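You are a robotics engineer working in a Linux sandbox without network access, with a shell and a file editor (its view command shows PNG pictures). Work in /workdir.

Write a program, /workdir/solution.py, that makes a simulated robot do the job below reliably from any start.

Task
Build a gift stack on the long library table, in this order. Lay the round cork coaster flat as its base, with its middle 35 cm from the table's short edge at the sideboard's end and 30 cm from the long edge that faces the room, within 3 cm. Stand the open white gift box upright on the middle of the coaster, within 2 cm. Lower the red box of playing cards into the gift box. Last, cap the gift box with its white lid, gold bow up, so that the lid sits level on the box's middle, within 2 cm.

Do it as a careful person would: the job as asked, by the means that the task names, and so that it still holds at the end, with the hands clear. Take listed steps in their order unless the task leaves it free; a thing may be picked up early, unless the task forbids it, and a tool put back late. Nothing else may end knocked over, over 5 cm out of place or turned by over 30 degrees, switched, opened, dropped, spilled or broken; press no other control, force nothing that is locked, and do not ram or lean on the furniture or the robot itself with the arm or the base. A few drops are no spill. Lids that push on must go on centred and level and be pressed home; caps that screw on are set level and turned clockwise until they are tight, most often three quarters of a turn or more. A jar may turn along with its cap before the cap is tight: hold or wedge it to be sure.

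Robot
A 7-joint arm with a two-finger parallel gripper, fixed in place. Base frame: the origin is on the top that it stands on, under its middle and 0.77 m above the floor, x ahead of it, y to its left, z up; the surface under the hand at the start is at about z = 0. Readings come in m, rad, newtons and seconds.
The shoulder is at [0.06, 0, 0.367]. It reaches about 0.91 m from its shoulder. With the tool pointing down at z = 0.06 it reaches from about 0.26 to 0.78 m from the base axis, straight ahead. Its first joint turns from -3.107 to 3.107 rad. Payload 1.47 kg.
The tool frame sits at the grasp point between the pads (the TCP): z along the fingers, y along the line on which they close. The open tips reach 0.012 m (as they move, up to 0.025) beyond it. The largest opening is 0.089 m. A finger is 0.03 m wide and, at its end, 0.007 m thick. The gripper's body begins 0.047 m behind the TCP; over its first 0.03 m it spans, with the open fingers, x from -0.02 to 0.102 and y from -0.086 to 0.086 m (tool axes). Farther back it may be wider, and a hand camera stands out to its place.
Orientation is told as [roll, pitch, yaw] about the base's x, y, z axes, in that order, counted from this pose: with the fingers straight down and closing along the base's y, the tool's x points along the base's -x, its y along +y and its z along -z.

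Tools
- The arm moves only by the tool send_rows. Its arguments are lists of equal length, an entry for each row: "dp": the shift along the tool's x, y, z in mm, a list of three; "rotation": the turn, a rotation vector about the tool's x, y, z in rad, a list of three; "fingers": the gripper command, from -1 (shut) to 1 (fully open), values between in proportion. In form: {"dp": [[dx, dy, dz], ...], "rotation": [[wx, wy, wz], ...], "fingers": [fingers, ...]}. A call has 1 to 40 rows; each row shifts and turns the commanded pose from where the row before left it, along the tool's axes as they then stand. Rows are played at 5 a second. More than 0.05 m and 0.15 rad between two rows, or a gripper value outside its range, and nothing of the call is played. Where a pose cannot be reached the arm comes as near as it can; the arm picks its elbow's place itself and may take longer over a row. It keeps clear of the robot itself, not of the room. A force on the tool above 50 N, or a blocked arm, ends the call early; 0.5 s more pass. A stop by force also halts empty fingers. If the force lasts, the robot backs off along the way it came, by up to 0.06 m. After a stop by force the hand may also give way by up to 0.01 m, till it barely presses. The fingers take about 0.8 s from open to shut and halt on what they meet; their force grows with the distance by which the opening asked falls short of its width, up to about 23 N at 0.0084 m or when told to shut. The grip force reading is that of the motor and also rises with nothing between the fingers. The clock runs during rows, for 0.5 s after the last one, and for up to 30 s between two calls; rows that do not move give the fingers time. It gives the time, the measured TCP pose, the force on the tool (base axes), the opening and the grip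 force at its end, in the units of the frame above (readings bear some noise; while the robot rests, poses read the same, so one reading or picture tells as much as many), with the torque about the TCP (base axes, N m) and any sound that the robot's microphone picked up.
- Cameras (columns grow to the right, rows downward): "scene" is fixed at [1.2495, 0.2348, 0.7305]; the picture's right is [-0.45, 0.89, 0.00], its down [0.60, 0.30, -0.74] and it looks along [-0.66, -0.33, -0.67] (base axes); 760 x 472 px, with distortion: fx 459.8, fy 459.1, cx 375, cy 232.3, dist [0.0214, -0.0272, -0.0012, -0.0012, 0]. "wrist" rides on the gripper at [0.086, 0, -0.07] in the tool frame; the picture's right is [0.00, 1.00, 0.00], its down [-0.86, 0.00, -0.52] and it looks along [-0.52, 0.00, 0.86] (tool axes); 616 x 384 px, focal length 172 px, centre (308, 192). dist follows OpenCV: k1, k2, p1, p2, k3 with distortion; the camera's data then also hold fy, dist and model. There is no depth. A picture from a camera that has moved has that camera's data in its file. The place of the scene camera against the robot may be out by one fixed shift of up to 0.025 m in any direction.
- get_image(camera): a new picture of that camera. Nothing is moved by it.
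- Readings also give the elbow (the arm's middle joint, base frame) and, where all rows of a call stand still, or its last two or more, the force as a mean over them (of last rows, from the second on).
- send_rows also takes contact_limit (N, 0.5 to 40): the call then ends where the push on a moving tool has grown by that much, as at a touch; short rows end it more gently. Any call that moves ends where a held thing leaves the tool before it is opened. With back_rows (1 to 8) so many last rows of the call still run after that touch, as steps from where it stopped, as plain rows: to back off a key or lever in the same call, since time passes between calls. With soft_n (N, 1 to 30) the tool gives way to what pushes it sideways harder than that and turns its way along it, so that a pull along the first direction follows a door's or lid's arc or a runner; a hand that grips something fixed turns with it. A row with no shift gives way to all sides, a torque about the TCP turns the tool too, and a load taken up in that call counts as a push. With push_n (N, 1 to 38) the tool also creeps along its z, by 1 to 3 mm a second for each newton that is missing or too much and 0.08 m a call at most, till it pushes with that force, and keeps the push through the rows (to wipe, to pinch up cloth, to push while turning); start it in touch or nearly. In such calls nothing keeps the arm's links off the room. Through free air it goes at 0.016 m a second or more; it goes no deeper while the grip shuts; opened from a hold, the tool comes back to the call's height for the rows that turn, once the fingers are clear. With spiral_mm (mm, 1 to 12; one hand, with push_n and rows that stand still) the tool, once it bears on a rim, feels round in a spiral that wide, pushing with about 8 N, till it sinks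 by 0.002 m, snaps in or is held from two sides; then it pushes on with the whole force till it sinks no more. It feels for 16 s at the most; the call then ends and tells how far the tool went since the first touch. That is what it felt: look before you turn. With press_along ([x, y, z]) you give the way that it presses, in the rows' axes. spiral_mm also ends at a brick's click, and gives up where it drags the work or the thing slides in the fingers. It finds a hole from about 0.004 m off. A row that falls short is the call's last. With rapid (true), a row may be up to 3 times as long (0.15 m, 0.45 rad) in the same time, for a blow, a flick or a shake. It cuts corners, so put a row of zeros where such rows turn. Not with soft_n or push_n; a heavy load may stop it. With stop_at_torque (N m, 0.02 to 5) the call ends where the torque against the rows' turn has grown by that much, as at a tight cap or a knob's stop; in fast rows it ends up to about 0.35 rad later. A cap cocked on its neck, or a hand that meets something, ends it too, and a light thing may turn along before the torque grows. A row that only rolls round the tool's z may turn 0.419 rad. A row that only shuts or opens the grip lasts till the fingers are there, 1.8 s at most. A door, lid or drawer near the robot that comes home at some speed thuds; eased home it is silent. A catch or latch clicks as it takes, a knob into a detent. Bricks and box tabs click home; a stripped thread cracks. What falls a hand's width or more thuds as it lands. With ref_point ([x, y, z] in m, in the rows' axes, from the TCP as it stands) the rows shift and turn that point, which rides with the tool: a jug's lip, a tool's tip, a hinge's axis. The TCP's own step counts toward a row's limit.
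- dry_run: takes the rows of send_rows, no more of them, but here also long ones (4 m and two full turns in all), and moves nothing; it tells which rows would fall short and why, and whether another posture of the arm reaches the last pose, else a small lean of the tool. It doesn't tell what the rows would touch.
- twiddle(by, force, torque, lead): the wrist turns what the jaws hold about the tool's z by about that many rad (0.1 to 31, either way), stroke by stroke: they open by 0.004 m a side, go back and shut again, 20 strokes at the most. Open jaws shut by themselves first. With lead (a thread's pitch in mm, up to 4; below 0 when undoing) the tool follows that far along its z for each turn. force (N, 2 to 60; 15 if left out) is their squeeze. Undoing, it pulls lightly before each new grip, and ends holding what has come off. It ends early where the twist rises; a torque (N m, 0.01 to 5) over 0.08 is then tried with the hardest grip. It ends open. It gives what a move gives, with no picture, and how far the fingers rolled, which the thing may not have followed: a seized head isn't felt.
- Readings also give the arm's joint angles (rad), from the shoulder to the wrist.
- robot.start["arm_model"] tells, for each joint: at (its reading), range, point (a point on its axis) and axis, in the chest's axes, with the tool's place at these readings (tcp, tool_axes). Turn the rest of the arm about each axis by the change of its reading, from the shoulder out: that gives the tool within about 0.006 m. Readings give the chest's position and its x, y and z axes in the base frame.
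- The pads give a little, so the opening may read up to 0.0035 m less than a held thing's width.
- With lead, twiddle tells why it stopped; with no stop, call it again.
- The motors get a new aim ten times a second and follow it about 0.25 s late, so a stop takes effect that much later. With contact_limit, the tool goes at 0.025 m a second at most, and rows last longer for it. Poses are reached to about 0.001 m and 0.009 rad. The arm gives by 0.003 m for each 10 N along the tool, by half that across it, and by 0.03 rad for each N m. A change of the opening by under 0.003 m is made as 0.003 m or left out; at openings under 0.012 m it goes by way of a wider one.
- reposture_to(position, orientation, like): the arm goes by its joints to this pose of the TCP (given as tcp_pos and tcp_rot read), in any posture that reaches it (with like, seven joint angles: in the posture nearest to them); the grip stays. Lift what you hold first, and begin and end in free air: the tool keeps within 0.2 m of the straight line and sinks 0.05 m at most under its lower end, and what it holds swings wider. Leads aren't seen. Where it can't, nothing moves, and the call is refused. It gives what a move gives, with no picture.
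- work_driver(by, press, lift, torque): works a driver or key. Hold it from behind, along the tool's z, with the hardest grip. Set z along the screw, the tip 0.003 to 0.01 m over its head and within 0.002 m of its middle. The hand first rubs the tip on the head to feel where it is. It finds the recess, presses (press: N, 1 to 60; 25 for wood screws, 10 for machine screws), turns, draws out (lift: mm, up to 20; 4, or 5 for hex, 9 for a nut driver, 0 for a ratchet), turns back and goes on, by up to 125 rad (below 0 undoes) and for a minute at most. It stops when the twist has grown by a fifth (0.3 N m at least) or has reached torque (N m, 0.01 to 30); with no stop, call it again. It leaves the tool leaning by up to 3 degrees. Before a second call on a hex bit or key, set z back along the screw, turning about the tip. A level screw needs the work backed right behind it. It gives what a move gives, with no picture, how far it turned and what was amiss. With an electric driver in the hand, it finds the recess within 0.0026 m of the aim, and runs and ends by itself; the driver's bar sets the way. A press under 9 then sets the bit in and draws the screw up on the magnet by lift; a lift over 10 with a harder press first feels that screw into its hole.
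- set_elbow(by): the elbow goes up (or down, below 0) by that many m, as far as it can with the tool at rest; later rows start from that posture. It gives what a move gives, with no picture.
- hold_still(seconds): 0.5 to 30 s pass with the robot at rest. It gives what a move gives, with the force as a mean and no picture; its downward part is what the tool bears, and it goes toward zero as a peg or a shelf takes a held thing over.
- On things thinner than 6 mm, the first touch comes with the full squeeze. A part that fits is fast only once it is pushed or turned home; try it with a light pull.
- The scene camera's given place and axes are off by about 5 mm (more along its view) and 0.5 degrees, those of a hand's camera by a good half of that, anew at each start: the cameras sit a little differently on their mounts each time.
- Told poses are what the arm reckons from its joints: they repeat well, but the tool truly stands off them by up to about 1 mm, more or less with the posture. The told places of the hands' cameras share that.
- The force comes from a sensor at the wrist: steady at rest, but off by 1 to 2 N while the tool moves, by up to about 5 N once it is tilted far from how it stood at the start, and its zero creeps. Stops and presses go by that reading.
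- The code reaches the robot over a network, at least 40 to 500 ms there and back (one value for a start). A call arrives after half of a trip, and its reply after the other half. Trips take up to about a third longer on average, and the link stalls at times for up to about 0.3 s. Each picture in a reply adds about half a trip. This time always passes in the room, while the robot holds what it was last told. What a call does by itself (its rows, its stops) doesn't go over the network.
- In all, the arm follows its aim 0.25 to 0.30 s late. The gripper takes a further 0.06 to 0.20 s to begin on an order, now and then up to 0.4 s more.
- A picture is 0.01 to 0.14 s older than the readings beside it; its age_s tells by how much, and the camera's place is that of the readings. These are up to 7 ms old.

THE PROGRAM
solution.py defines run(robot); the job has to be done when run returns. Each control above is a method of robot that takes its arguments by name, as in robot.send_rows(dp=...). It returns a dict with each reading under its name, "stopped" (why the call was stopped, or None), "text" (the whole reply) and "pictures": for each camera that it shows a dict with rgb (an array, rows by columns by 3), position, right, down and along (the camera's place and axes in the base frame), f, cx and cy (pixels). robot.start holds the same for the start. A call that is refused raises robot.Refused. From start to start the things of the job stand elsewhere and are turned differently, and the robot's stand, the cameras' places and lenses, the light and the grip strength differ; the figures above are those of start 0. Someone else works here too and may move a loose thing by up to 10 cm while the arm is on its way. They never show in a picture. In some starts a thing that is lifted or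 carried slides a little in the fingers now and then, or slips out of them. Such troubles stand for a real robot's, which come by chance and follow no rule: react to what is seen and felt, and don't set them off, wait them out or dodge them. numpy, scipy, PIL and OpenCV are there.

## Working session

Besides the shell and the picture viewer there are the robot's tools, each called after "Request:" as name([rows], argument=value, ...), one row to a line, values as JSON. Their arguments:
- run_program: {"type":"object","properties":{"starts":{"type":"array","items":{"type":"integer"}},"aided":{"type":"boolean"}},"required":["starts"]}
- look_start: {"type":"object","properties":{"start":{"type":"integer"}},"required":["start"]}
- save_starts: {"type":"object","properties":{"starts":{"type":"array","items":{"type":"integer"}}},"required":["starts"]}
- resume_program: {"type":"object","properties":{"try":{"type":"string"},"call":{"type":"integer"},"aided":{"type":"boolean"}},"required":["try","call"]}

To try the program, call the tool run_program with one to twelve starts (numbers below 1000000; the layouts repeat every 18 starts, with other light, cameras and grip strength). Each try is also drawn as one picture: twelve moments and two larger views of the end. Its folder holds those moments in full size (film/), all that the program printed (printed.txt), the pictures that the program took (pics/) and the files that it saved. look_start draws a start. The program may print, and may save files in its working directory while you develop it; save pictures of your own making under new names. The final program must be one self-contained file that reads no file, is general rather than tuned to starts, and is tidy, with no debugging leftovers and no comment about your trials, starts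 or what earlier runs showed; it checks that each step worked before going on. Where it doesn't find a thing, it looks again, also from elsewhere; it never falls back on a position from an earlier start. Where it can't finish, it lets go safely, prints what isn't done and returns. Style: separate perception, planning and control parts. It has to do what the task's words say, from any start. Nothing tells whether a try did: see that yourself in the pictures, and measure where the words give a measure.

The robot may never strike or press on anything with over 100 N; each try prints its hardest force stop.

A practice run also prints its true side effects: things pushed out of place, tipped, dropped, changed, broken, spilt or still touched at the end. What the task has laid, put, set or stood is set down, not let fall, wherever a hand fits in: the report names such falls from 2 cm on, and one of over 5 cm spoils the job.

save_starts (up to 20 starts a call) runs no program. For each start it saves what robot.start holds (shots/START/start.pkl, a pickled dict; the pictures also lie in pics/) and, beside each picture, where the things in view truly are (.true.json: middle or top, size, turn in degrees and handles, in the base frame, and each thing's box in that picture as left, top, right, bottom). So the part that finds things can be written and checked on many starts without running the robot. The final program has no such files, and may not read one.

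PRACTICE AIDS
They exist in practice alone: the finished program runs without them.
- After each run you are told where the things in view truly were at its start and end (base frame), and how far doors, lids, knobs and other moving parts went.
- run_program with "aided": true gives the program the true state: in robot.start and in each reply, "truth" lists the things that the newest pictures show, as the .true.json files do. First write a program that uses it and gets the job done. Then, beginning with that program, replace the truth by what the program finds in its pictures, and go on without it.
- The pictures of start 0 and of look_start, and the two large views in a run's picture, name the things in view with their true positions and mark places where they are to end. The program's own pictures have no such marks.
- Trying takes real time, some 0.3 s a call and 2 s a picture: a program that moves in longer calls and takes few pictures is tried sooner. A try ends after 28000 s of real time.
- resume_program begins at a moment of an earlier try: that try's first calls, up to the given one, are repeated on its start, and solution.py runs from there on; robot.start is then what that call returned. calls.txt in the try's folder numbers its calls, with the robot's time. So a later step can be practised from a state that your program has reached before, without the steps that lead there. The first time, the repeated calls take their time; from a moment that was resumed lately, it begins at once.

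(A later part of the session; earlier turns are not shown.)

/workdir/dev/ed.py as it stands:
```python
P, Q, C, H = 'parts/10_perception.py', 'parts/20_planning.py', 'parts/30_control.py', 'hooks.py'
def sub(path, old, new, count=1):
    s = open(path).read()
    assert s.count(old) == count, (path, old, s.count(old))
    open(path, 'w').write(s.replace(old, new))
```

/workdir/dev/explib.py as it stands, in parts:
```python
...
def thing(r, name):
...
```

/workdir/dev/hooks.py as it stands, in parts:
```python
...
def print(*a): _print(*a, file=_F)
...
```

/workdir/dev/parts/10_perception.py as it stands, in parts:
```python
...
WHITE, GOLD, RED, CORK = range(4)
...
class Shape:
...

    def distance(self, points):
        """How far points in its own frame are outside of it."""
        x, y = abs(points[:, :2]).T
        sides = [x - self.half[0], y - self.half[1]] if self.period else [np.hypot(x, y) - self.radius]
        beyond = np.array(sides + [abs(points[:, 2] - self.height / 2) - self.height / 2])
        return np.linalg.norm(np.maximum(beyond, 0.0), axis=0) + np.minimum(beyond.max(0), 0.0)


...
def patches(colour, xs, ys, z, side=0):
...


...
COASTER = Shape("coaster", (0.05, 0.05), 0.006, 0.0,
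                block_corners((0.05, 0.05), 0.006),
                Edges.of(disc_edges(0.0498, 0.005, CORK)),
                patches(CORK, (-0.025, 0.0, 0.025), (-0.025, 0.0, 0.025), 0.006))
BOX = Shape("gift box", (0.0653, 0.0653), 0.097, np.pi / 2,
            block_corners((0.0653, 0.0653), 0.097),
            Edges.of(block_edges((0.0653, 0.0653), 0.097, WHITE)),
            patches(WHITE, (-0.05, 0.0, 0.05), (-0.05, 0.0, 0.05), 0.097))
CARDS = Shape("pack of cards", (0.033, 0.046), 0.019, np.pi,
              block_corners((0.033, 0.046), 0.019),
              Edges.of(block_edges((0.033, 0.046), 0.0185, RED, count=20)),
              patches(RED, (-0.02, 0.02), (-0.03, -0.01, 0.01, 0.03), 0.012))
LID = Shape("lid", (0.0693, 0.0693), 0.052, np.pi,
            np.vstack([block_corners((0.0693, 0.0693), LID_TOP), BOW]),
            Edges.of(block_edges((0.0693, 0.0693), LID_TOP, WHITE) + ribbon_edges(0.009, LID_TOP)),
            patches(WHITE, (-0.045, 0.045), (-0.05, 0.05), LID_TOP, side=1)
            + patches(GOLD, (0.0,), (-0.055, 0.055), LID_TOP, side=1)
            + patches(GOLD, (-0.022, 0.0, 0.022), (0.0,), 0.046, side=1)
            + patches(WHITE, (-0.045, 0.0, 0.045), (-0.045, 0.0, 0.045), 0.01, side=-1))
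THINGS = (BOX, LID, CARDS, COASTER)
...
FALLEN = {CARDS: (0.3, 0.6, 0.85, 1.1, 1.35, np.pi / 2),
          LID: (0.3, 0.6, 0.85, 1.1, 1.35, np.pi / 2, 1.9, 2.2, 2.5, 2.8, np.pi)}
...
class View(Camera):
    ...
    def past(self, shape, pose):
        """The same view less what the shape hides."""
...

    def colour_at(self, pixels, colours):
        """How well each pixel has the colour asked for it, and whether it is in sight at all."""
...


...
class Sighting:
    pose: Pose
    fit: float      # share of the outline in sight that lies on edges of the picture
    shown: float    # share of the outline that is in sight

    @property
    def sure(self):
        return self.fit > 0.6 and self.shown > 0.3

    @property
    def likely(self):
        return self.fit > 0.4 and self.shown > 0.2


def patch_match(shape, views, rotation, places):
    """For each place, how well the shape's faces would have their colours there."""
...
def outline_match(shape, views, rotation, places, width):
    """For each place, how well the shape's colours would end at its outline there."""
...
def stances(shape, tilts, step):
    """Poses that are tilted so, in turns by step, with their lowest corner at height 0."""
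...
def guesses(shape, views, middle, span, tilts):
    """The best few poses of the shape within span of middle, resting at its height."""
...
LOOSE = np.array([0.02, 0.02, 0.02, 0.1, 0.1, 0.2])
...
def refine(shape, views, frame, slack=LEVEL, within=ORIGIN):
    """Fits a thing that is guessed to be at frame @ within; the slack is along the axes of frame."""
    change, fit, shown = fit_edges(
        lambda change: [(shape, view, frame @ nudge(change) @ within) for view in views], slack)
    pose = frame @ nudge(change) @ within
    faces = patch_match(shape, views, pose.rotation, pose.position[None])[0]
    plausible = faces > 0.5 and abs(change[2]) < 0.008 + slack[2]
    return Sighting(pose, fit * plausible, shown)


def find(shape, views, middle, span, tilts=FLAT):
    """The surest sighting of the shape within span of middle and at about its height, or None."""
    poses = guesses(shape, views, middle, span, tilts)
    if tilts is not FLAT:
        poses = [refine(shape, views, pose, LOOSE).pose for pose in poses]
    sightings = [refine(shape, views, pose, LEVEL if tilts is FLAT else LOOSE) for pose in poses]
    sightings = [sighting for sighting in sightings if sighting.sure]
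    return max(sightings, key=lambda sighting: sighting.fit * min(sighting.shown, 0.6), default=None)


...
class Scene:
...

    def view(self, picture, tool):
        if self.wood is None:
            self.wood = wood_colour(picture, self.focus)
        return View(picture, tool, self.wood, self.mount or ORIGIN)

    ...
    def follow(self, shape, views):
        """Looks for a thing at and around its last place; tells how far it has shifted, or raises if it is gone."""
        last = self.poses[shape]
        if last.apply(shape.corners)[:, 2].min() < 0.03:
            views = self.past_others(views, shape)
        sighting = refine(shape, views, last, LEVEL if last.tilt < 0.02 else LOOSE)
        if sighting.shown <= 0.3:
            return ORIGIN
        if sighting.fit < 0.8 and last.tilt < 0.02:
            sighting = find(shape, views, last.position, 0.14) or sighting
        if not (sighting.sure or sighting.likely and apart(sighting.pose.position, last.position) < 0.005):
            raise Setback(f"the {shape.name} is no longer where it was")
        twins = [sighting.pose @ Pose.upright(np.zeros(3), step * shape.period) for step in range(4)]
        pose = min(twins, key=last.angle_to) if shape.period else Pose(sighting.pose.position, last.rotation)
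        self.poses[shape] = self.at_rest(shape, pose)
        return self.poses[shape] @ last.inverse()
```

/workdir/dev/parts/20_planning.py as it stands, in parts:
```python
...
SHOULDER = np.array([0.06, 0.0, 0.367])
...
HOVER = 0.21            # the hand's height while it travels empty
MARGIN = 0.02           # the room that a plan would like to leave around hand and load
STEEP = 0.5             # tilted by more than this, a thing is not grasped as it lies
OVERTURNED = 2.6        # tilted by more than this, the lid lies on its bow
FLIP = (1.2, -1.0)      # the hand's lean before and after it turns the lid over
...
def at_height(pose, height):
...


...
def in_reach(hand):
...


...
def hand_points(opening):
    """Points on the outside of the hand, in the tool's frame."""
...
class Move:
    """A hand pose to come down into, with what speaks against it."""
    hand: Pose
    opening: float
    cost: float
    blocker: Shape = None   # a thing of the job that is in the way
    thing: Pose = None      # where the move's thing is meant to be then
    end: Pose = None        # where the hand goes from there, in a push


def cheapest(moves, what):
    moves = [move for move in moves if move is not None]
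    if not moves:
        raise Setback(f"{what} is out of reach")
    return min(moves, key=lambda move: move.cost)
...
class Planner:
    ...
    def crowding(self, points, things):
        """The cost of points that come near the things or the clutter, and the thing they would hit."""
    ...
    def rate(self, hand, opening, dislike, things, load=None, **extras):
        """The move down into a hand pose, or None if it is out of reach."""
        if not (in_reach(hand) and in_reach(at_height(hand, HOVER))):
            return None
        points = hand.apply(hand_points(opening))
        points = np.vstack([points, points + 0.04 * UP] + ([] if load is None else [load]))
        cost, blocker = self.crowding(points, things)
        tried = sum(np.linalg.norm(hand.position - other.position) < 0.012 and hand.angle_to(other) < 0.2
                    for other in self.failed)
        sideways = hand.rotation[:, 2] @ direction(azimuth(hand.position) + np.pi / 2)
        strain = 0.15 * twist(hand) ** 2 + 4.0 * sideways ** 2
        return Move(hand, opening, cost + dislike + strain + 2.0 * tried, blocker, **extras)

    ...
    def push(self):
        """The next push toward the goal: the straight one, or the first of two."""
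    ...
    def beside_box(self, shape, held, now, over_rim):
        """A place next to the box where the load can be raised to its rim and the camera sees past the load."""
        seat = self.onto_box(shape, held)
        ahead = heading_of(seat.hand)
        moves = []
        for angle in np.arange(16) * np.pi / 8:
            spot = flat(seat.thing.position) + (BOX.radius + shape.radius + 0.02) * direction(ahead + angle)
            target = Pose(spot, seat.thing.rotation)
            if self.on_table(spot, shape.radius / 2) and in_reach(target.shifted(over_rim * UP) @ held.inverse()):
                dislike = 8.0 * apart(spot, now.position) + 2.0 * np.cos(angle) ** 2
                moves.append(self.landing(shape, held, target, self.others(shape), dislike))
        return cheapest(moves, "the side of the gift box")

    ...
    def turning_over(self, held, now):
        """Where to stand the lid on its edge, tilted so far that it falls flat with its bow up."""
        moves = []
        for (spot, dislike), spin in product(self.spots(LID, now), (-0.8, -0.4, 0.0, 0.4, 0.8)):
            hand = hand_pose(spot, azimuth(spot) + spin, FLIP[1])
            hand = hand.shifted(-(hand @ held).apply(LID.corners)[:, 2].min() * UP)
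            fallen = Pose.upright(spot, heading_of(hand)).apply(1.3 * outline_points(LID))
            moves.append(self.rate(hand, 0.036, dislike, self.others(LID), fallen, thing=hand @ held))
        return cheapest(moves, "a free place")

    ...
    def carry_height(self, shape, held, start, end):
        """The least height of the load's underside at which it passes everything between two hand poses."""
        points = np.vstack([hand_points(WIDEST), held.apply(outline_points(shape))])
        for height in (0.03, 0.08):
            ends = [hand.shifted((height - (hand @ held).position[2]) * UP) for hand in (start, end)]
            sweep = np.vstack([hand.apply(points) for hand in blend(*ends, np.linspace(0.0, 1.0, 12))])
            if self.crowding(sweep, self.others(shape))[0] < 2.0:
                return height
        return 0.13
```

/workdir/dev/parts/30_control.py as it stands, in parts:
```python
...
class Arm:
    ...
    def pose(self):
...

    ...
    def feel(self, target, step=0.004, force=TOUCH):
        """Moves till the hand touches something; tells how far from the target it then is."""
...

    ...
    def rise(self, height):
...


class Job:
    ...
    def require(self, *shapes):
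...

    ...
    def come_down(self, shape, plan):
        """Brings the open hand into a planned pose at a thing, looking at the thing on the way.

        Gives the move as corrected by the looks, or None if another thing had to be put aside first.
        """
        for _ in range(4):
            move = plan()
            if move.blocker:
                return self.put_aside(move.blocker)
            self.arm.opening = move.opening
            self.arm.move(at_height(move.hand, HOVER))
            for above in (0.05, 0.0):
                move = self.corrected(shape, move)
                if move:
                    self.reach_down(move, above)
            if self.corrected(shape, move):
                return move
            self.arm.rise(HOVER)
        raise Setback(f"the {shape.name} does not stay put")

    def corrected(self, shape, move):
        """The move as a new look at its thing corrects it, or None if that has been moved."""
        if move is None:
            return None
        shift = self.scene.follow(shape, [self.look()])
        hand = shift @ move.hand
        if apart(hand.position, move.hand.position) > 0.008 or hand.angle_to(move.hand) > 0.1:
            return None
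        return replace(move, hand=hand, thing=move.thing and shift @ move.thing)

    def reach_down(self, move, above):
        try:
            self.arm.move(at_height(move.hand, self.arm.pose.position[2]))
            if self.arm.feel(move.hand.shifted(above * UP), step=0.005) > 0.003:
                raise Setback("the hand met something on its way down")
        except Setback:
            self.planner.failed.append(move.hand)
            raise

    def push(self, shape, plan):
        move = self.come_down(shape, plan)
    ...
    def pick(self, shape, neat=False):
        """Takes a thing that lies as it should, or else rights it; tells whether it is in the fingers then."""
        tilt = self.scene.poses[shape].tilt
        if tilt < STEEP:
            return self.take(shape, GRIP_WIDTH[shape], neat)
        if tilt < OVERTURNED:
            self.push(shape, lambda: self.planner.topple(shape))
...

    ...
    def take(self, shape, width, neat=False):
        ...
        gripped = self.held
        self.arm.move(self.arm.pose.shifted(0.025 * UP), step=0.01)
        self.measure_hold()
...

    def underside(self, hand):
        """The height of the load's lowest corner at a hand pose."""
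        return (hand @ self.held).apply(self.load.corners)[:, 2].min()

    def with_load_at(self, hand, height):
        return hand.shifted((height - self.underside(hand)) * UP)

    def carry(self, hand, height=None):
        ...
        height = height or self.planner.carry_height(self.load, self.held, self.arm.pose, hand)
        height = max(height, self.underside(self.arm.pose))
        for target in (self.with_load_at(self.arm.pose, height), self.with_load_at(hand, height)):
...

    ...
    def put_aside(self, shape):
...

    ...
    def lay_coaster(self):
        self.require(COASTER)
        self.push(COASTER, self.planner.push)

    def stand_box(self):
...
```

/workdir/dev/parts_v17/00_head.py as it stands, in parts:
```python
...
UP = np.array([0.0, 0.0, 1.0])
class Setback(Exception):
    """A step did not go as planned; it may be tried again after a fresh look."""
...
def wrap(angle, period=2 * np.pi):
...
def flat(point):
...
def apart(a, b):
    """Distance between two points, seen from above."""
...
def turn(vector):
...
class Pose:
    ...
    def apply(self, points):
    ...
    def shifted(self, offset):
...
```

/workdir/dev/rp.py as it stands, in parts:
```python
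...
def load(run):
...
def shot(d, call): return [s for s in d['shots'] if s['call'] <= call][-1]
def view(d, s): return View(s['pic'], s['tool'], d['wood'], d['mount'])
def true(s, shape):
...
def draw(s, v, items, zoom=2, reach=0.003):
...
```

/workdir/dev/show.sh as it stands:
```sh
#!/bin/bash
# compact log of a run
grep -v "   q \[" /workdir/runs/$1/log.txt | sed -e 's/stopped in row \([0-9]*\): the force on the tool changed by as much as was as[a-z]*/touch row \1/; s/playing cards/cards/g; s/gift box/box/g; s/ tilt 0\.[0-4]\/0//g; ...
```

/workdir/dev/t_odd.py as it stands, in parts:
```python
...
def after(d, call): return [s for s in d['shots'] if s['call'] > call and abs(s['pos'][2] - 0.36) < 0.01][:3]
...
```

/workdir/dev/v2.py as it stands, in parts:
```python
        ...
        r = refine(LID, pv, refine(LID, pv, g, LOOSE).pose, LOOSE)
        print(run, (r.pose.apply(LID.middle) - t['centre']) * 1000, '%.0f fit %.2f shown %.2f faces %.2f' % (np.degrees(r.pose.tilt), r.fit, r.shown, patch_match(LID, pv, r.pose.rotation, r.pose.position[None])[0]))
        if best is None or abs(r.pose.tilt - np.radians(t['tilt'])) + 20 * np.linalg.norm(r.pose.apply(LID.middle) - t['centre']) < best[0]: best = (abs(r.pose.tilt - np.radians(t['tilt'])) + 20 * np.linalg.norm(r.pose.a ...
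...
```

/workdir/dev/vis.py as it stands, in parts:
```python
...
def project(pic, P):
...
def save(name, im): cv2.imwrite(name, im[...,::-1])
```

```bash
cd /workdir/dev; cat rp.py; cat t_odd.py; ls ../runs/018_start51 ../runs/018_start51/film
```

```text
"""replay helpers"""
import sys, glob, pickle, time; sys.path.insert(0, '/workdir/dev'); sys.dont_write_bytecode = True
for _f in sorted(glob.glob('/workdir/dev/parts/*.py')): exec(open(_f).read())
from vis import save
np.set_printoptions(precision=1, suppress=True, linewidth=200)
NAMES = {COASTER: 'coaster', BOX: 'gift box', CARDS: 'pack of cards', LID: 'box lid'}
def load(run):
    d = pickle.load(open(f'/workdir/runs/{run}/dev.pkl', 'rb'))
    for s in d['shots']: s['pic']['rgb'] = cv2.imdecode(s['pic']['rgb'], 1); s['tool'] = Pose(s['pos'], s['rot'])
    d['mount'] = Pose(*d['mount']) if d['mount'] else ORIGIN
    return d
def shot(d, call): return [s for s in d['shots'] if s['call'] <= call][-1]
def view(d, s): return View(s['pic'], s['tool'], d['wood'], d['mount'])
def true(s, shape):
    t = [t for t in s['truth'] or [] if t['name'] == NAMES[shape]]
    return Pose.upright(np.array(t[0]['centre']) - shape.height / 2 * UP, np.radians(t[0]['yaw'])) if t else None
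def draw(s, v, items, zoom=2, reach=0.003):
    im = cv2.resize(s['pic']['rgb'], None, fx=zoom, fy=zoom, interpolation=cv2.INTER_CUBIC)
    im[cv2.resize((~v.seen).astype(np.uint8), None, fx=zoom, fy=zoom) > 0] //= 2
    for shape, pose in items:
        pts, hit, nrm, found, _ = trace_edges(shape, v, pose, reach)
        for p, h, f in zip(v.project(pose.apply(pts)), hit, found):
            cv2.circle(im, tuple(np.rint((p + .5) * zoom).astype(int).tolist()), 2, (0, 0, 255), -1)
            if f: cv2.circle(im, tuple(np.rint((h + .5) * zoom).astype(int).tolist()), 1, (0, 255, 0), -1)
    return im
from rp import *
from t_plan import surveys, mv
from multiprocessing import Pool
def scene_for(d, shots, earlier=None):
    sc = Scene.__new__(Scene); sc.wood = d['wood']; sc.mount = d['mount']; sc.corner = None; sc.poses = {}; sc.cards_inside = False
    sc.focus = flat(true(shots[0], BOX).position) if true(shots[0], BOX) else np.array([0.6, -0.1, 0])
    e = {BOX: true(s, BOX) for s in shots if true(s, BOX)}
    sc.take_in([(s['pic'], s['tool']) for s in shots], e if earlier is None else earlier); return sc
def after(d, call): return [s for s in d['shots'] if s['call'] > call and abs(s['pos'][2] - 0.36) < 0.01][:3]
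def report(sc, shots):
    T = {t['name']: t for s in shots for t in s['truth']}; out = []
    for k in (BOX, LID, CARDS):
        t = T.get(NAMES[k]); p = sc.poses.get(k)
        out.append(f'{k.name[:4]} ' + ('-' if p is None else f"{(p.apply(k.middle) - t['centre']) * 1000} {np.degrees(p.tilt):.0f}/{t['tilt']}" if t else 'no truth'))
    return ' | '.join(out) + f' inside {sc.cards_inside}'
CASES = [('017_start47', 89), ('017_start49', 81), ('017_start52', 87), ('017_start53', 80), ('017_start50', 91), ('017_start51', 99), ('017_start45', 239), ('015_start40', 110), ('017_start47', 120), ('017_start48', 192), ('017_start53', 147)]
def work(case):
    d = load(case[0]); shots = after(d, case[1]); t0 = time.time(); sc = scene_for(d, shots)
    out = f'{case[0][-2:]} {time.time() - t0:.0f}s ' + report(sc, shots); pl = Planner(sc)
    for k in (CARDS, LID):
        p = sc.poses.get(k)
        if p is None or (p.tilt < 0.02 and p.position[2] < 0.02): continue
        try:
            if STEEP < p.tilt < OVERTURNED: m = pl.topple(k); out += f'\n     topple {mv(m)} by {(m.end.position - m.hand.position)[:2] * 1000}'
            else:
                m = pl.grasp(k, p.tilt < STEEP); out += f'\n     grasp {k.name[:4]} {mv(m)}'
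                if p.tilt > OVERTURNED: out += '\n     turn ' + mv(pl.turning_over(m.hand.inverse() @ m.thing, p))
        except Setback as e: out += f'\n     {e}'
    return out
if __name__ == '__main__':
    for r in Pool(2).imap(work, CASES): print(r, flush=True)
../runs/018_start51:
calls.txt
dev.pkl
film
film.png
log.txt
pics
printed.txt
solution.py

../runs/018_start51/film:
00_0s.png
01_46s.png
02_92s.png
03_142s.png
04_208s.png
05_297s.png
06_371s.png
07_532s.png
08_806s.png
09_1010s.png
10_1198s.png
11_1364s.png
```

```bash
cd /workdir/dev; cat vis.py; python - <<'E'
from rp import *
ims=[]
for run,calls in (('018_start51',(205,208,211,226,229,232)),('018_start52',(181,184,187,203,206,209))):
    d=load(run)
    for c in calls:
        s=shot(d,c); v=view(d,s)
        t=[t for t in s['truth'] if t['name']=='box lid']
        p=v.project(np.array(t[0]['centre'])) if t else np.array([308,192])
        u,w=int(np.clip(p[0],90,616-90)),int(np.clip(p[1],75,384-75))
        ims.append(cv2.resize(s['pic']['rgb'][w-75:w+75,u-90:u+90],None,fx=2,fy=2,interpolation=cv2.INTER_CUBIC))
from PIL import Image
Image.fromarray(np.vstack([np.hstack(ims[i:i+3]) for i in range(0,12,3)])).save('v1.png')
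E
```

```text
import numpy as np, cv2, pickle
def project(pic, P):
    P = np.atleast_2d(P) - pic['position']
    z = P @ pic['along']; x = P @ pic['right'] / z; y = P @ pic['down'] / z
    if 'dist' in pic:
        k1,k2,p1,p2,k3 = pic['dist']; r2 = x*x+y*y; g = 1+k1*r2+k2*r2**2+k3*r2**3
        x, y = x*g+2*p1*x*y+p2*(r2+2*x*x), y*g+p1*(r2+2*y*y)+2*p2*x*y
    return np.stack([pic['cx']+pic['f']*x, pic['cy']+pic.get('fy',pic['f'])*y], -1)
def plane(pic, o, u, v, ur, vr, res):
    U, V = np.meshgrid(np.arange(*ur, res), np.arange(*vr, res))
    P = o + U[...,None]*u + V[...,None]*v
    uv = project(pic, P.reshape(-1,3)).reshape(*U.shape,2).astype(np.float32)
    return cv2.remap(pic['rgb'], uv[...,0], uv[...,1], cv2.INTER_CUBIC)
def save(name, im): cv2.imwrite(name, im[...,::-1])
```

View /workdir/dev/v1.png

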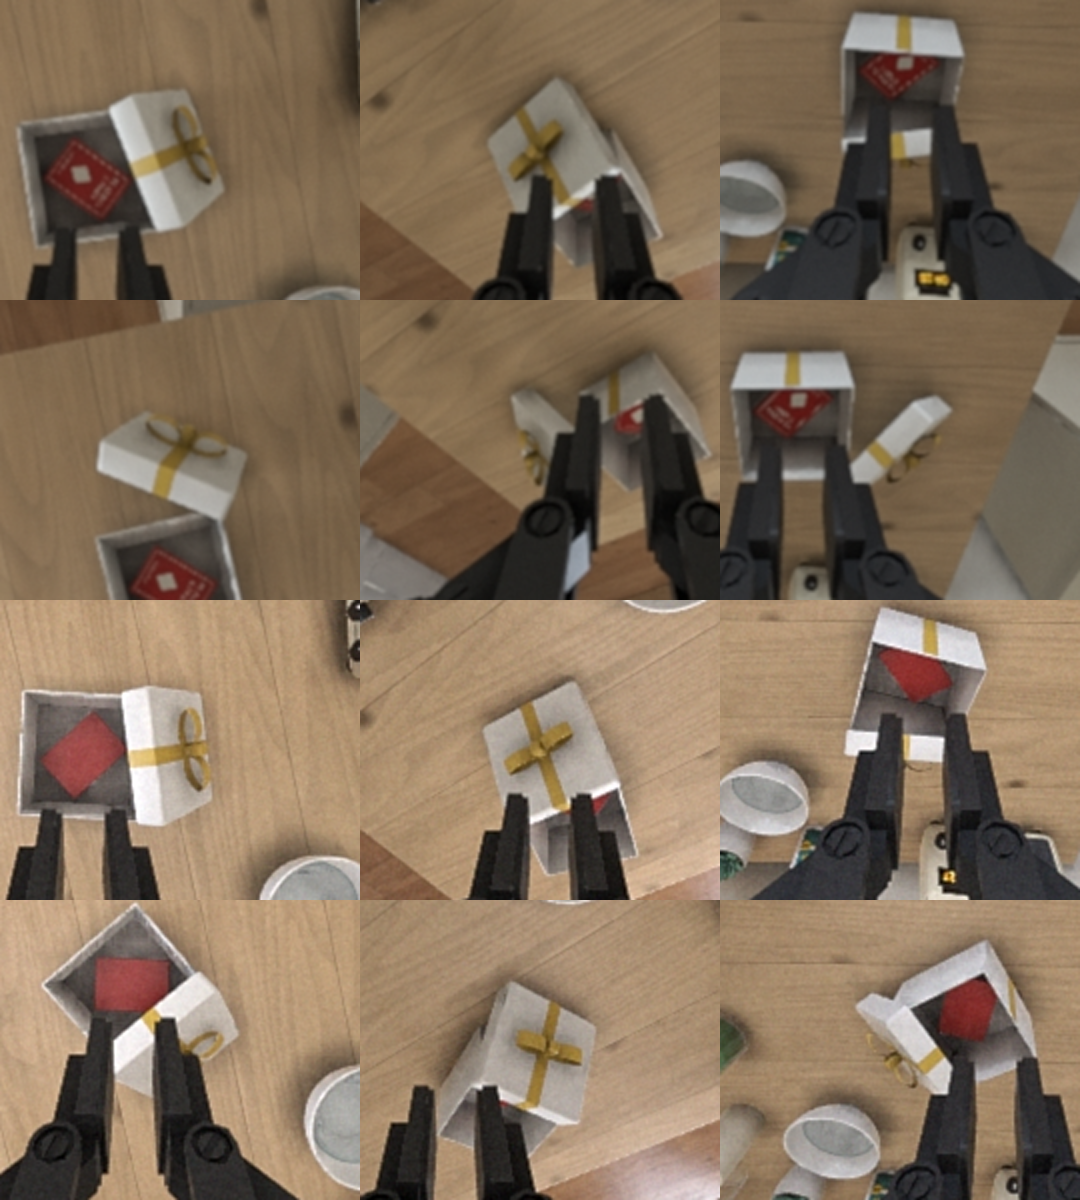

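```bash
cd /workdir/dev; for s in 45 47 48 50 51 52; do echo == $s; ./show.sh 018_start$s 150 | grep -A12 DROPPED | grep -E "NOW|SURVEY|plan (topple|grasp|turn)|Setback: [^d]" | sed -e 's/| coaster err.*//; s/SURVEY box err[^|]*|/S/' | head -8; done; sed -n '/#20\]/,/#33\]/p' ../runs/018_start50/log.txt | grep "q \[" | cut -c1-150
```

```text
== 45
[243s #109] NOW {'centre': [0.465, -0.169, 0.108], 'yaw': 34.0, 'tilt': 10, 'foot_top_z': [0.09, 0.125]} box [0.5 -0.2 0.]
[263s #121] S lid err [-0.6 2. 0.] 0.0d | pack of cards err [0.2 1.8 0.6] -0.8d tilt 0.0/10 | coaster
[263s #121] plan grasp box cost 0.16 at [551.5 -91.6 95.] twist -0.08 lean 0.00 open 40 
[263s #121] plan grasp pack of cards cost 1.68 at [478.9 -188.1 125.1] twist -0.57 lean 0.00 open 89 
[444s #204] NOW {'centre': [0.655, -0.23, 0.07], 'yaw': -113.0, 'tilt': 49, 'foot_top_z': [0.0, 0.139]} box [0.5 -0.2 0.]
[466s #216] S lid err [-17. 8.3 -15.7] -89.7d tilt 131.5/49 
[466s #216] plan topple lid cost 0.56 at [690.7 -113. 68.1] twist 1.38 lean 0.00 open 0 to [617.8 -299.3 68.1]
== 47
[177s #81] NOW {'centre': [0.647, -0.233, 0.01], 'yaw': 79.0, 'tilt': 180, 'foot_top_z': [0.0, 0.019]} box [0.6 -0.1 0.]
[197s #93] S lid err [0.4 0.3 0.] 0.4d | pack of cards err [0.8 -0.8 -0.5] -0.4d tilt 0.0/180 
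[197s #93] plan grasp pack of cards cost 5.75 at [672.3 -238.7 26.] twist 0.17 lean 0.00 open 89 blocker pack of cards 
[197s #93] plan grasp pack of cards cost 2.75 at [672.3 -238.7 26.] twist 0.17 lean 0.00 open 89 
[365s #177] NOW {'centre': [0.65, -0.209, 0.07], 'yaw': 20.0, 'tilt': 49, 'foot_top_z': [0.0, 0.139]} box [0.6 -0.1 0.]
[383s #189] S lid err [0.4 -1. -0.2] -0.1d tilt 48.9/49 
[383s #189] plan topple lid cost 0.24 at [546. -272.8 68.] twist 0.86 lean 0.00 open 0 to [733.8 -204.1 68.]
== 48
[181s #80] NOW {'centre': [0.604, -0.037, 0.02], 'yaw': 54.0, 'tilt': 180, 'foot_top_z': [0.01, 0.029]} box [0.6 -0.1 0.]
[200s #92] S lid err [-1.6 -1.4 -0.] -0.4d 
[200s #92] plan grasp lid cost 7.55 at [781.4 -299.2 59.7] twist 0.42 lean 0.75 open 46 blocker lid 
[200s #92] plan grasp lid cost 4.55 at [781.4 -299.2 59.7] twist 0.42 lean 0.75 open 46 
[406s #193] NOW {'centre': [0.68, -0.114, 0.084], 'yaw': -161.0, 'tilt': 45, 'foot_top_z': [-0.002, 0.17]} box [0.6 -0. 0.]
[423s #205] S lid err [-10.2 12.5 -20.8] 73.4d tilt 136.3/45 
[423s #205] plan topple lid cost 0.04 at [585.7 -226. 46.6] twist -0.48 lean 0.00 open 0 to [740.5 -99.4 46.6]
== 50
[265s #111] NOW {'centre': [0.447, -0.276, 0.133], 'yaw': -150.0, 'tilt': 1, 'foot_top_z': [0.122, 0.144]} box [0.6 -0.1 0.]
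[287s #123] S lid err [1.1 1.7 0.] 0.5d | pack of cards err [-2.8 -50.9 -123.5] -70.2d tilt 0.0/1 
[287s #123] plan grasp pack of cards cost 0.37 at [444.2 -326.9 26.] twist 1.57 lean 0.00 open 89 
[408s #174] NOW {'centre': [0.565, -0.28, 0.07], 'yaw': -12.0, 'tilt': 49, 'foot_top_z': [0.0, 0.139]} box [0.6 -0.1 0.]
[429s #186] S lid err [1.9 1.4 0.2] 0.2d tilt 48.5/49 
[429s #186] plan topple lid cost 0.03 at [444. -278.5 68.3] twist 0.43 lean 0.00 open 0 to [640.3 -316.8 68.3]
== 51
[245s #100] NOW {'centre': [0.447, 0.264, 0.113], 'yaw': -180.0, 'tilt': 0, 'foot_top_z': [0.103, 0.122]} box [0.5 0.3 0.]
[268s #112] S lid err [0.3 1. -0.] 0.1d | pack of cards err [2. 1.7 -1.5] 0.4d 
[268s #112] plan grasp pack of cards cost 1.20 at [449. 265.7 128.] twist 0.98 lean 0.00 open 89 
[476s #199] NOW {'centre': [0.582, 0.218, 0.07], 'yaw': 55.0, 'tilt': 50, 'foot_top_z': [0.0, 0.141]} box [0.5 0.3 0.]
[499s #211] S lid err [0.8 1.1 -0.] -0.1d tilt 50.9/50 
[499s #211] plan topple lid cost 0.12 at [548.5 96.9 43.5] twist 0.77 lean 0.00 open 0 to [662.5 261.2 43.5]
== 52
[191s #81] NOW {'centre': [0.552, 0.08, 0.01], 'yaw': -16.0, 'tilt': 180, 'foot_top_z': [0.0, 0.019]} box [0.5 0.3 0.]
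[215s #93] S lid err [-1.6 0.8 0.] 0.1d | pack of cards err [-0.6 0.1 -0.5] -0.1d tilt 0.0/180 
[215s #93] plan grasp pack of cards cost 0.19 at [551.4 80.1 26.] twist 1.13 lean 0.00 open 89 
[413s #175] NOW {'centre': [0.561, 0.188, 0.07], 'yaw': 40.0, 'tilt': 50, 'foot_top_z': [0.0, 0.141]} box [0.5 0.3 0.]
[436s #187] S lid err [-0. 0.9 1.] -0.2d tilt 50.6/50 
[436s #187] plan topple lid cost 0.02 at [680.1 233.3 43.6] twist 0.34 lean 0.00 open 0 to [527. 104.7 43.6]
[57s #21]    q [0.1, -0.54, 0.25, 2.87, 0.47, 1.01, 0.76] [264.5 125.3 210.7] twist -1.31 lean -0.30 gap 0.0553
[63s #22]    q [0.16, 0.07, 0.29, 2.89, 0.76, 0.39, 0.47] [265.3 124.   76.4] twist -1.30 lean -0.30 gap 0.0553
[66s #24]    q [0.17, 0.07, 0.29, 2.9, 0.75, 0.38, 0.5] [265.1 124.   76.5] twist -1.30 lean -0.29 gap 0.0553
[68s #25]    q [0.1, 0.35, 0.39, 2.81, 1.0, 0.18, 0.23] [264.2 124.6  27.8] twist -1.30 lean -0.30 gap 0.0553
[80s #28]    q [-0.02, 0.52, -0.1, 2.36, 0.45, 0.56, 0.22] [424.6 -27.2  28.7] twist -0.68 lean -0.30 gap 0.0553
[82s #29]    q [-0.0, 0.48, -0.11, 2.38, 0.44, 0.56, 0.24] [420.4 -23.   37.6] twist -0.69 lean -0.30 gap 0.0553
[85s #30]    q [0.04, 0.01, -0.2, 2.37, 0.2, 1.02, 0.47] [421.3 -22.6 210.4] twist -0.69 lean -0.30 gap 0.0553
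[88s #31]    q [0.0, -0.34, -0.29, 2.46, -0.18, 0.51, 0.13] [ 512.  -132.8  360.3] twist 0.00 lean 0.50 gap 0.014
[91s #33]    q [0.29, -0.38, -0.56, 2.46, -0.41, 0.53, 0.3] [ 512.2 -132.9  359.9] twist 0.00 lean 0.51 gap 0.014
```

```bash
cd /workdir/dev; cp -r parts parts_v18; python - <<'E'
from ed import *
sub(P, """            + patches(WHITE, (-0.045, 0.0, 0.045), (-0.045, 0.0, 0.045), 0.01, side=-1))""",
"""            + patches(WHITE, (-0.05, -0.025, 0.0, 0.025, 0.05), (0.0,), 0.0, side=-1)
            + patches(WHITE, (0.0,), (-0.05, -0.025, 0.025, 0.05), 0.0, side=-1))""")
sub(P, """    shown: float    # share of the outline that is in sight

""", """    shown: float    # share of the outline that is in sight
    faces: float    # how well its faces have their colours

""")
sub(P, "return Sighting(pose, fit * plausible, shown)", "return Sighting(pose, fit * plausible, shown, faces)")
sub(P, "key=lambda sighting: sighting.fit * min(sighting.shown, 0.6), default=None)", "key=lambda sighting: sighting.fit * min(sighting.shown, 0.6) * sighting.faces, default=None)")

# planning
sub(Q, """STEEP = 0.5             # tilted by more than this, a thing is not grasped as it lies
""", """STEEP = {BOX: 0.5, CARDS: 0.5, LID: 1.3}    # tilted by more than this, a thing is not grasped as it lies
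""")
sub(Q, """    end: Pose = None        # where the hand goes from there, in a push
""", """    end: Pose = None        # where the hand goes from there, in a push

    def backed_off(self, distance):
        \"\"\"The hand on its way in: square to the face of the thing that it is to grasp, or else from above.\"\"\"
        normal = self.thing.rotation[:, 2] if self.thing else UP
        return self.hand.shifted(distance * (normal if normal[2] > 0.2 else UP))
""")
sub(Q, """        if not (in_reach(hand) and in_reach(at_height(hand, HOVER))):
            return None
        points = hand.apply(hand_points(opening))
        points = np.vstack([points, points + 0.04 * UP] + ([] if load is None else [load]))
        cost, blocker = self.crowding(points, things)
""", """        move = Move(hand, opening, dislike, **extras)
        before, body = move.backed_off(STAND_OFF), hand_points(opening)
        if not (in_reach(hand) and in_reach(at_height(before, HOVER))) or hand.apply(body)[:, 2].min() < -0.001:
            return None
        points = np.vstack([hand.apply(body), before.apply(body)] + ([] if load is None else [load]))
        cost, blocker = self.crowding(points, things)
""")
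sub(Q, "        return Move(hand, opening, cost + dislike + strain + 2.0 * tried, blocker, **extras)",
       "        return replace(move, cost=cost + dislike + strain + 2.0 * tried, blocker=blocker)")
sub(Q, """MARGIN = 0.02 """, """STAND_OFF = 0.05        # how far from a grasp the hand pauses for a look
MARGIN = 0.02 """)
sub(Q, """                dislike = 8.0 * apart(spot, now.position) + 2.0 * np.cos(angle) ** 2
""", """                beyond = max(apart(spot, SHOULDER) - apart(seat.thing.position, SHOULDER), 0.0)
                dislike = 8.0 * (apart(spot, now.position) + beyond) + 2.0 * np.cos(angle) ** 2
""")
sub(Q, """            ends = [hand.shifted((height - (hand @ held).position[2]) * UP) for hand in (start, end)]
""", """            ends = [hand.shifted((height - underside(shape, hand @ held)) * UP) for hand in (start, end)]
""")
sub(Q, """            hand = hand.shifted(-(hand @ held).apply(LID.corners)[:, 2].min() * UP)
""", """            hand = hand.shifted(-underside(LID, hand @ held) * UP)
""")
sub(Q, "underside(shape, hand @ held)", "shape.underside(hand @ held)")
sub(Q, "underside(LID, hand @ held)", "LID.underside(hand @ held)")
sub(P, """    def distance(self, points):
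""", """    def underside(self, pose):
        \"\"\"The height of its lowest corner in that pose.\"\"\"
        return pose.apply(self.corners)[:, 2].min()

    def distance(self, points):
""")
sub(P, "if last.apply(shape.corners)[:, 2].min() < 0.03:", "if shape.underside(last) < 0.03:")

# control
sub(C, """            self.arm.move(at_height(move.hand, HOVER))
            for above in (0.05, 0.0):
                move = self.corrected(shape, move)
                if move:
                    self.reach_down(move, above)
            if self.corrected(shape, move):
                return move
            self.arm.rise(HOVER)
        raise Setback(f"the {shape.name} does not stay put")
""", """            try:
                arrived = self.close_in(shape, move)
            except Setback:
                self.planner.failed.append(move.hand)
                raise
            if arrived:
                return arrived
            self.arm.rise(HOVER)
        raise Setback(f"the {shape.name} does not stay put")

    def close_in(self, shape, move):
        \"\"\"Goes down in stages with a look before each; gives None as soon as the thing has been moved.\"\"\"
        def stages(move):
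            return at_height(move.backed_off(STAND_OFF), HOVER), move.backed_off(STAND_OFF), move.hand

        self.arm.move(stages(move)[0])
        for stage in (0, 1):
            move = self.corrected(shape, move)
            if move is None:
                return None
            start, end = stages(move)[stage:stage + 2]
            self.arm.move(start)
            if self.arm.feel(end, step=0.005) > 0.003:
                raise Setback("the hand met something on its way down")
        return self.corrected(shape, move) and move
""")
sub(C, """        if move is None:
            return None
        shift = self.scene.follow""", """        shift = self.scene.follow""")
sub(C, """    def reach_down(self, move, above):
        try:
            self.arm.move(at_height(move.hand, self.arm.pose.position[2]))
            if self.arm.feel(move.hand.shifted(above * UP), step=0.005) > 0.003:
                raise Setback("the hand met something on its way down")
        except Setback:
            self.planner.failed.append(move.hand)
            raise

""", "")
sub(C, "if tilt < STEEP:", "if tilt < STEEP[shape]:")
sub(C, "self.arm.move(self.arm.pose.shifted(0.025 * UP), step=0.01)", "self.arm.move(move.backed_off(0.025), step=0.01)")
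sub(C, """    def underside(self, hand):
        \"\"\"The height of the load's lowest corner at a hand pose.\"\"\"
        return (hand @ self.held).apply(self.load.corners)[:, 2].min()

""", "")
sub(C, "hand.shifted((height - self.underside(hand)) * UP)", "hand.shifted((height - self.load.underside(hand @ self.held)) * UP)")
sub(C, "max(height, self.underside(self.arm.pose))", "max(height, self.load.underside(self.arm.pose @ self.held))")
sub(C, """        self.require(COASTER)
        self.push(COASTER, self.planner.push)
""", """        self.require()
        poses = self.scene.poses
        cover = next((shape for shape in (LID, BOX) if self.scene.covers_goal(shape)), None)
        if COASTER not in poses and cover:
            self.put_aside(cover)
        else:
            self.require(COASTER)
            self.push(COASTER, self.planner.push)
""")
sub(P, """    def view(self, picture, tool):
""", """    def covers_goal(self, shape):
        return shape in self.poses and apart(self.poses[shape].position, self.goal) < shape.radius + COASTER.radius

    def view(self, picture, tool):
""")
E
python - <<'E'
from ed import *
sub('t_odd.py', "('017_start53', 147)]", "('017_start53', 147), ('018_start45', 204), ('018_start47', 177), ('018_start48', 193), ('018_start50', 174), ('018_start51', 199), ('018_start52', 175), ('018_start51', 222), ('018_start52', 199), ('018_start52', 221)]")
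sub('t_odd.py', "if STEEP < p.tilt", "if STEEP[k] < p.tilt")
sub('t_odd.py', "p.tilt < STEEP)", "p.tilt < STEEP[k])")
E
time python t_odd.py
```

```text
47 6s gift [ 0.3 -0.5 -6.5] 0/0 | lid [-0.1 -0.2  0. ] 0/0 | pack [-0.7 -0.9  0.8] 0/0 inside False
     grasp pack cost 0.63 at [ 567.3 -147.9  130.3] twist -0.77 lean 0.00 open 89 blocker None
49 7s gift [-1.8  2.  -6.5] 0/0 | lid [-0.3  2.8  0. ] 0/0 | pack [-1.1  1.4  0.3] 0/0 inside False
     grasp pack cost 0.28 at [ 606.9 -166.6  129.8] twist 0.81 lean -0.00 open 89 blocker None
52 7s gift [-0.7 -0.2 -6.5] 0/0 | lid [-1.4  0.7  0. ] 0/0 | pack [0.1 0.1 0.2] 0/0 inside False
     grasp pack cost 0.67 at [491.1 224.1 129.7] twist -0.99 lean 0.00 open 89 blocker None
53 6s gift [ 2.   0.  -6.5] 0/0 | lid [0.9 0.3 0. ] 0/0 | pack [ 1.2  0.5 -1.3] 0/0 inside False
     grasp pack cost 0.14 at [ 511.2 -199.5  128.2] twist -0.63 lean -0.00 open 89 blocker None
50 10s gift [ 0.8  2.  -6.5] 0/0 | lid [0.4 2.2 0. ] 0/0 | pack [1.6 1.5 0.6] 90/90 inside False
     topple cost 5.58 at [ 479.4 -306.    76.5] twist 0.10 lean 0.00 open 0 blocker None by [45.5 77.7]
51 12s gift [ 1.   1.2 -6.5] 0/0 | lid [0.  0.9 0. ] 0/0 | pack [ 0.6 -0.3 -8.4] 73/73 inside False
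     topple cost 2.01 at [315.3 361.8  33. ] twist -0.33 lean 0.30 open 0 blocker None by [ 116.5 -162.6]
45 25s gift [ 0.4  2.  -6.5] 0/0 | lid [0.5 2.8 1.2] 48/49 | pack - inside True
     grasp lid cost 2.39 at [ 524.3 -295.6   92.4] twist 0.42 lean 0.18 open 46 blocker None
40 23s gift [ 0.7 -0.2 -5.5] 0/0 | lid [ 0.1 -0.6  0.9] 48/48 | pack - inside True
     grasp lid cost 3.16 at [ 663.5 -271.6   92.6] twist -0.18 lean 0.02 open 62 blocker None
47 21s gift [ 0.5 -0.5 -6.5] 0/0 | lid [-0.7 -0.1  2.4] 179/180 | pack [-0.6 -0.9  1. ] 0/0 inside False
     grasp pack cost 0.62 at [ 567.4 -147.8  130.5] twist -0.76 lean 0.00 open 89 blocker None
     grasp lid cost 4.09 at [ 800.4 -282.8   61.2] twist 0.10 lean 1.21 open 36 blocker pack of cards
     turn cost 1.46 at [419.6  16.8  72.9] twist 0.00 lean -1.00 open 36 blocker None
48 20s gift [ 1.2 -0.2 -6.5] 0/0 | lid [-0.2  0.5  1.9] 162/160 | pack - inside True
     grasp lid cost 6.70 at [ 647.9 -335.2   80.9] twist 0.72 lean 1.10 open 36 blocker None
     turn cost 0.91 at [ 399.4 -119.9   72.9] twist 0.00 lean -1.00 open 36 blocker None
53 22s gift [ 2.3  0.  -6.5] 0/0 | lid [ 2.1 -1.5 -1. ] 178/180 | pack [ 1.5  0.4 -0.9] 0/0 inside False
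     grasp pack cost 0.12 at [ 511.5 -199.6  128.6] twist -0.62 lean -0.00 open 89 blocker None
     grasp lid cost 5.77 at [ 727.3 -319.6   58.2] twist 0.16 lean 1.23 open 36 blocker pack of cards
     turn cost 1.81 at [419.3  22.8  72.9] twist 0.40 lean -1.00 open 36 blocker None
45 21s gift [ 1.2  1.5 -6.5] 0/0 | lid - | pack - inside True
47 21s gift [-0.1  0.2 -6.5] 0/0 | lid [ 0.4 -1.  -0.2] 49/49 | pack - inside True
     grasp lid cost 6.83 at [ 659.4 -234.2   92.3] twist 0.07 lean -0.02 open 70 blocker lid
48 19s gift [ 1.3 -0.5 -6.5] 0/0 | lid - | pack - inside True
50 21s gift [ 1.6  2.2 -6.5] 0/0 | lid [1.9 1.4 0.2] 49/49 | pack - inside True
     grasp lid cost 2.99 at [ 562.1 -302.9   92.2] twist -1.73 lean -0.41 open 81 blocker None
51 26s gift [ 0.1  1.5 -6.5] 0/0 | lid [ 0.8  1.1 -0.1] 51/50 | pack - inside True
     grasp lid cost 3.11 at [603.9 204.3  90.7] twist -0.24 lean -0.29 open 81 blocker None
52 24s gift [ 0.1  0.8 -6.5] 0/0 | lid [0.  0.9 0.8] 51/50 | pack - inside True
     grasp lid cost 2.43 at [578.  168.8  92.3] twist -1.95 lean -0.18 open 62 blocker None
51 22s gift [ 0.3  1.8 -6.5] 0/0 | lid - | pack - inside True
52 23s gift [-0.4  0.4 -6.5] 0/0 | lid - | pack - inside True
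52 21s gift [ 0.6  0.7 -6.5] 0/0 | lid [1.3 0.  0.8] 49/50 | pack - inside True
     grasp lid cost 1.75 at [336.6 272.2  90.7] twist 1.03 lean -0.10 open 46 blocker None
real	3m6.659s
user	5m55.934s
sys	0m11.892s
```

```bash
cd /workdir/dev; cat > t_lean.py <<'E'
from t_odd import *
def work(case):
    d = load(case[0]); shots = after(d, case[1])
    views = [view(d, s) for s in shots]; box = find(BOX, views, flat(true(shots[0], BOX).position), 0.05).pose
    clear = [v.past(BOX, box) for v in views]; T = {t['name']: t for s in shots for t in s['truth']}['box lid']
    out = f'{case} tilt {T["tilt"]}'
    for g in guesses(LID, clear, flat(box.position), 0.3, FALLEN[LID]):
        s = refine(LID, clear, refine(LID, clear, g, LOOSE).pose, LOOSE)
        e = lambda p: f"{np.linalg.norm(p.apply(LID.middle) - T['centre'])*1000:.0f}mm {np.degrees(p.tilt):.0f} yaw {np.degrees(wrap(p.yaw - np.radians(T['yaw']), np.pi)):.0f}"
        if np.linalg.norm(s.pose.apply(LID.middle) - T['centre']) < 0.04: out += f"\n   {e(g)} -> {e(s.pose)} fit {s.fit:.2f} shown {s.shown:.2f} faces {s.faces:.2f}"
    return out
for r in Pool(2).imap(work, [('018_start45', 204), ('018_start48', 193), ('018_start51', 222), ('018_start52', 199), ('018_start47', 177)]): print(r, flush=True)
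E
python t_lean.py
```

```text
('018_start45', 204) tilt 49
('018_start48', 193) tilt 45
   40mm 143 yaw 86 -> 25mm 136 yaw 73 fit 0.00 shown 0.54 faces 0.27
('018_start51', 222) tilt 51
   28mm 126 yaw -86 -> 25mm 130 yaw -89 fit 0.00 shown 0.74 faces 0.39
   15mm 63 yaw 4 -> 7mm 58 yaw 2 fit 0.59 shown 0.73 faces 0.59
('018_start52', 199) tilt 50
   6mm 63 yaw 3 -> 1mm 50 yaw 0 fit 0.90 shown 0.31 faces 0.58
   19mm 34 yaw 3 -> 1mm 50 yaw 0 fit 0.90 shown 0.31 faces 0.57
   35mm 143 yaw 3 -> 24mm 130 yaw 1 fit 0.00 shown 0.38 faces 0.36
('018_start47', 177) tilt 49
   7mm 49 yaw -5 -> 1mm 49 yaw -0 fit 0.89 shown 0.60 faces 0.75
```

```bash
cd /workdir/dev; cat > t_lean2.py <<'E'
from t_odd import *
from PIL import Image
ims = []
for case in [('018_start45', 204), ('018_start48', 193), ('018_start51', 222)]:
    d = load(case[0]); shots = after(d, case[1])
    views = [view(d, s) for s in shots]; box = find(BOX, views, flat(true(shots[0], BOX).position), 0.05).pose
    clear = [v.past(BOX, box) for v in views]; T = {t['name']: t for s in shots for t in s['truth']}['box lid']
    best = None
    for st in stances(LID, (np.radians(T['tilt']),), 0.1) if 0 else [Pose(0*UP, turn(y*UP) @ turn([0, np.radians(T['tilt']), 0]) @ turn(sp*UP)) for y in np.arange(0, 6.28, 0.08) for sp in np.arange(0, 3.14, np.pi/12)]:
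        p = Pose(np.array(T['centre']) - st.rotation @ LID.middle, st.rotation)
        sc = outline_match(LID, clear, p.rotation, p.position[None], 0.005)[0] + 0.4*patch_match(LID, clear, p.rotation, p.position[None])[0]
        if best is None or sc > best[0]: best = (sc, p)
    s = refine(LID, clear, best[1], LOOSE); p = s.pose
    print(case, 'score %.2f' % best[0], 'fit %.2f shown %.2f faces %.2f' % (s.fit, s.shown, s.faces), 'under %.3f' % LID.underside(p), 'outline12 %.2f' % outline_match(LID, clear, p.rotation, p.position[None], 0.012)[0])
    for sh, v in zip(shots, clear):
        pts, sides, cols = (np.array(c) for c in zip(*LID.patches[:9]))
        m, seen = v.colour_at(v.project(p.apply(pts)), cols); print('   ', (m*10).round().astype(int), seen.astype(int), 'facing %.2f' % ((v.eye - p.position) @ p.rotation[:, 2] / np.linalg.norm(v.eye - p.position)))
        im = draw(sh, v, [(LID, p)], 2); q = v.project(p.position); u, w = int(np.clip(q[0], 80, 536)), int(np.clip(q[1], 65, 319))
        ims.append(im[2*w-130:2*w+130, 2*u-160:2*u+160])
Image.fromarray(np.vstack([np.hstack(ims[i:i+3]) for i in range(0, len(ims), 3)])).save('v1.png')
E
python t_lean2.py
```

```text
('018_start45', 204) score 0.76 fit 0.71 shown 0.63 faces 0.53 under 0.001 outline12 0.57
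    [ 0 10  0 10 10 10  0 10  6] [1 1 1 1 1 1 1 1 1] facing 0.45
    [10 10  0 10  0  0  0 10  0] [1 1 1 0 1 0 1 1 1] facing 0.25
    [ 0 10 10 10  6  0  3 10  1] [1 0 1 1 1 0 1 1 1] facing 0.26
('018_start48', 193) score 1.00 fit 0.93 shown 0.51 faces 0.89 under -0.001 outline12 0.76
    [10 10 10 10 10 10  6 10 10] [1 0 1 1 1 0 1 1 1] facing 0.57
    [10 10 10 10 10  0  0 10 10] [1 0 1 0 1 0 0 1 0] facing 0.63
    [10 10  7 10  0 10  0  0  0] [1 0 1 1 0 0 0 0 0] facing 0.15
('018_start51', 222) score 0.77 fit 0.73 shown 0.78 faces 0.54 under -0.002 outline12 0.66
    [ 7 10 10 10 10 10  0 10  0] [1 1 1 1 1 1 1 1 1] facing 0.38
    [10 10  0 10  6  0  0  7  7] [1 0 1 0 1 0 1 1 1] facing 0.31
    [ 0 10 10 10  0  4  0  9  0] [1 0 1 1 1 1 1 1 1] facing 0.10
```

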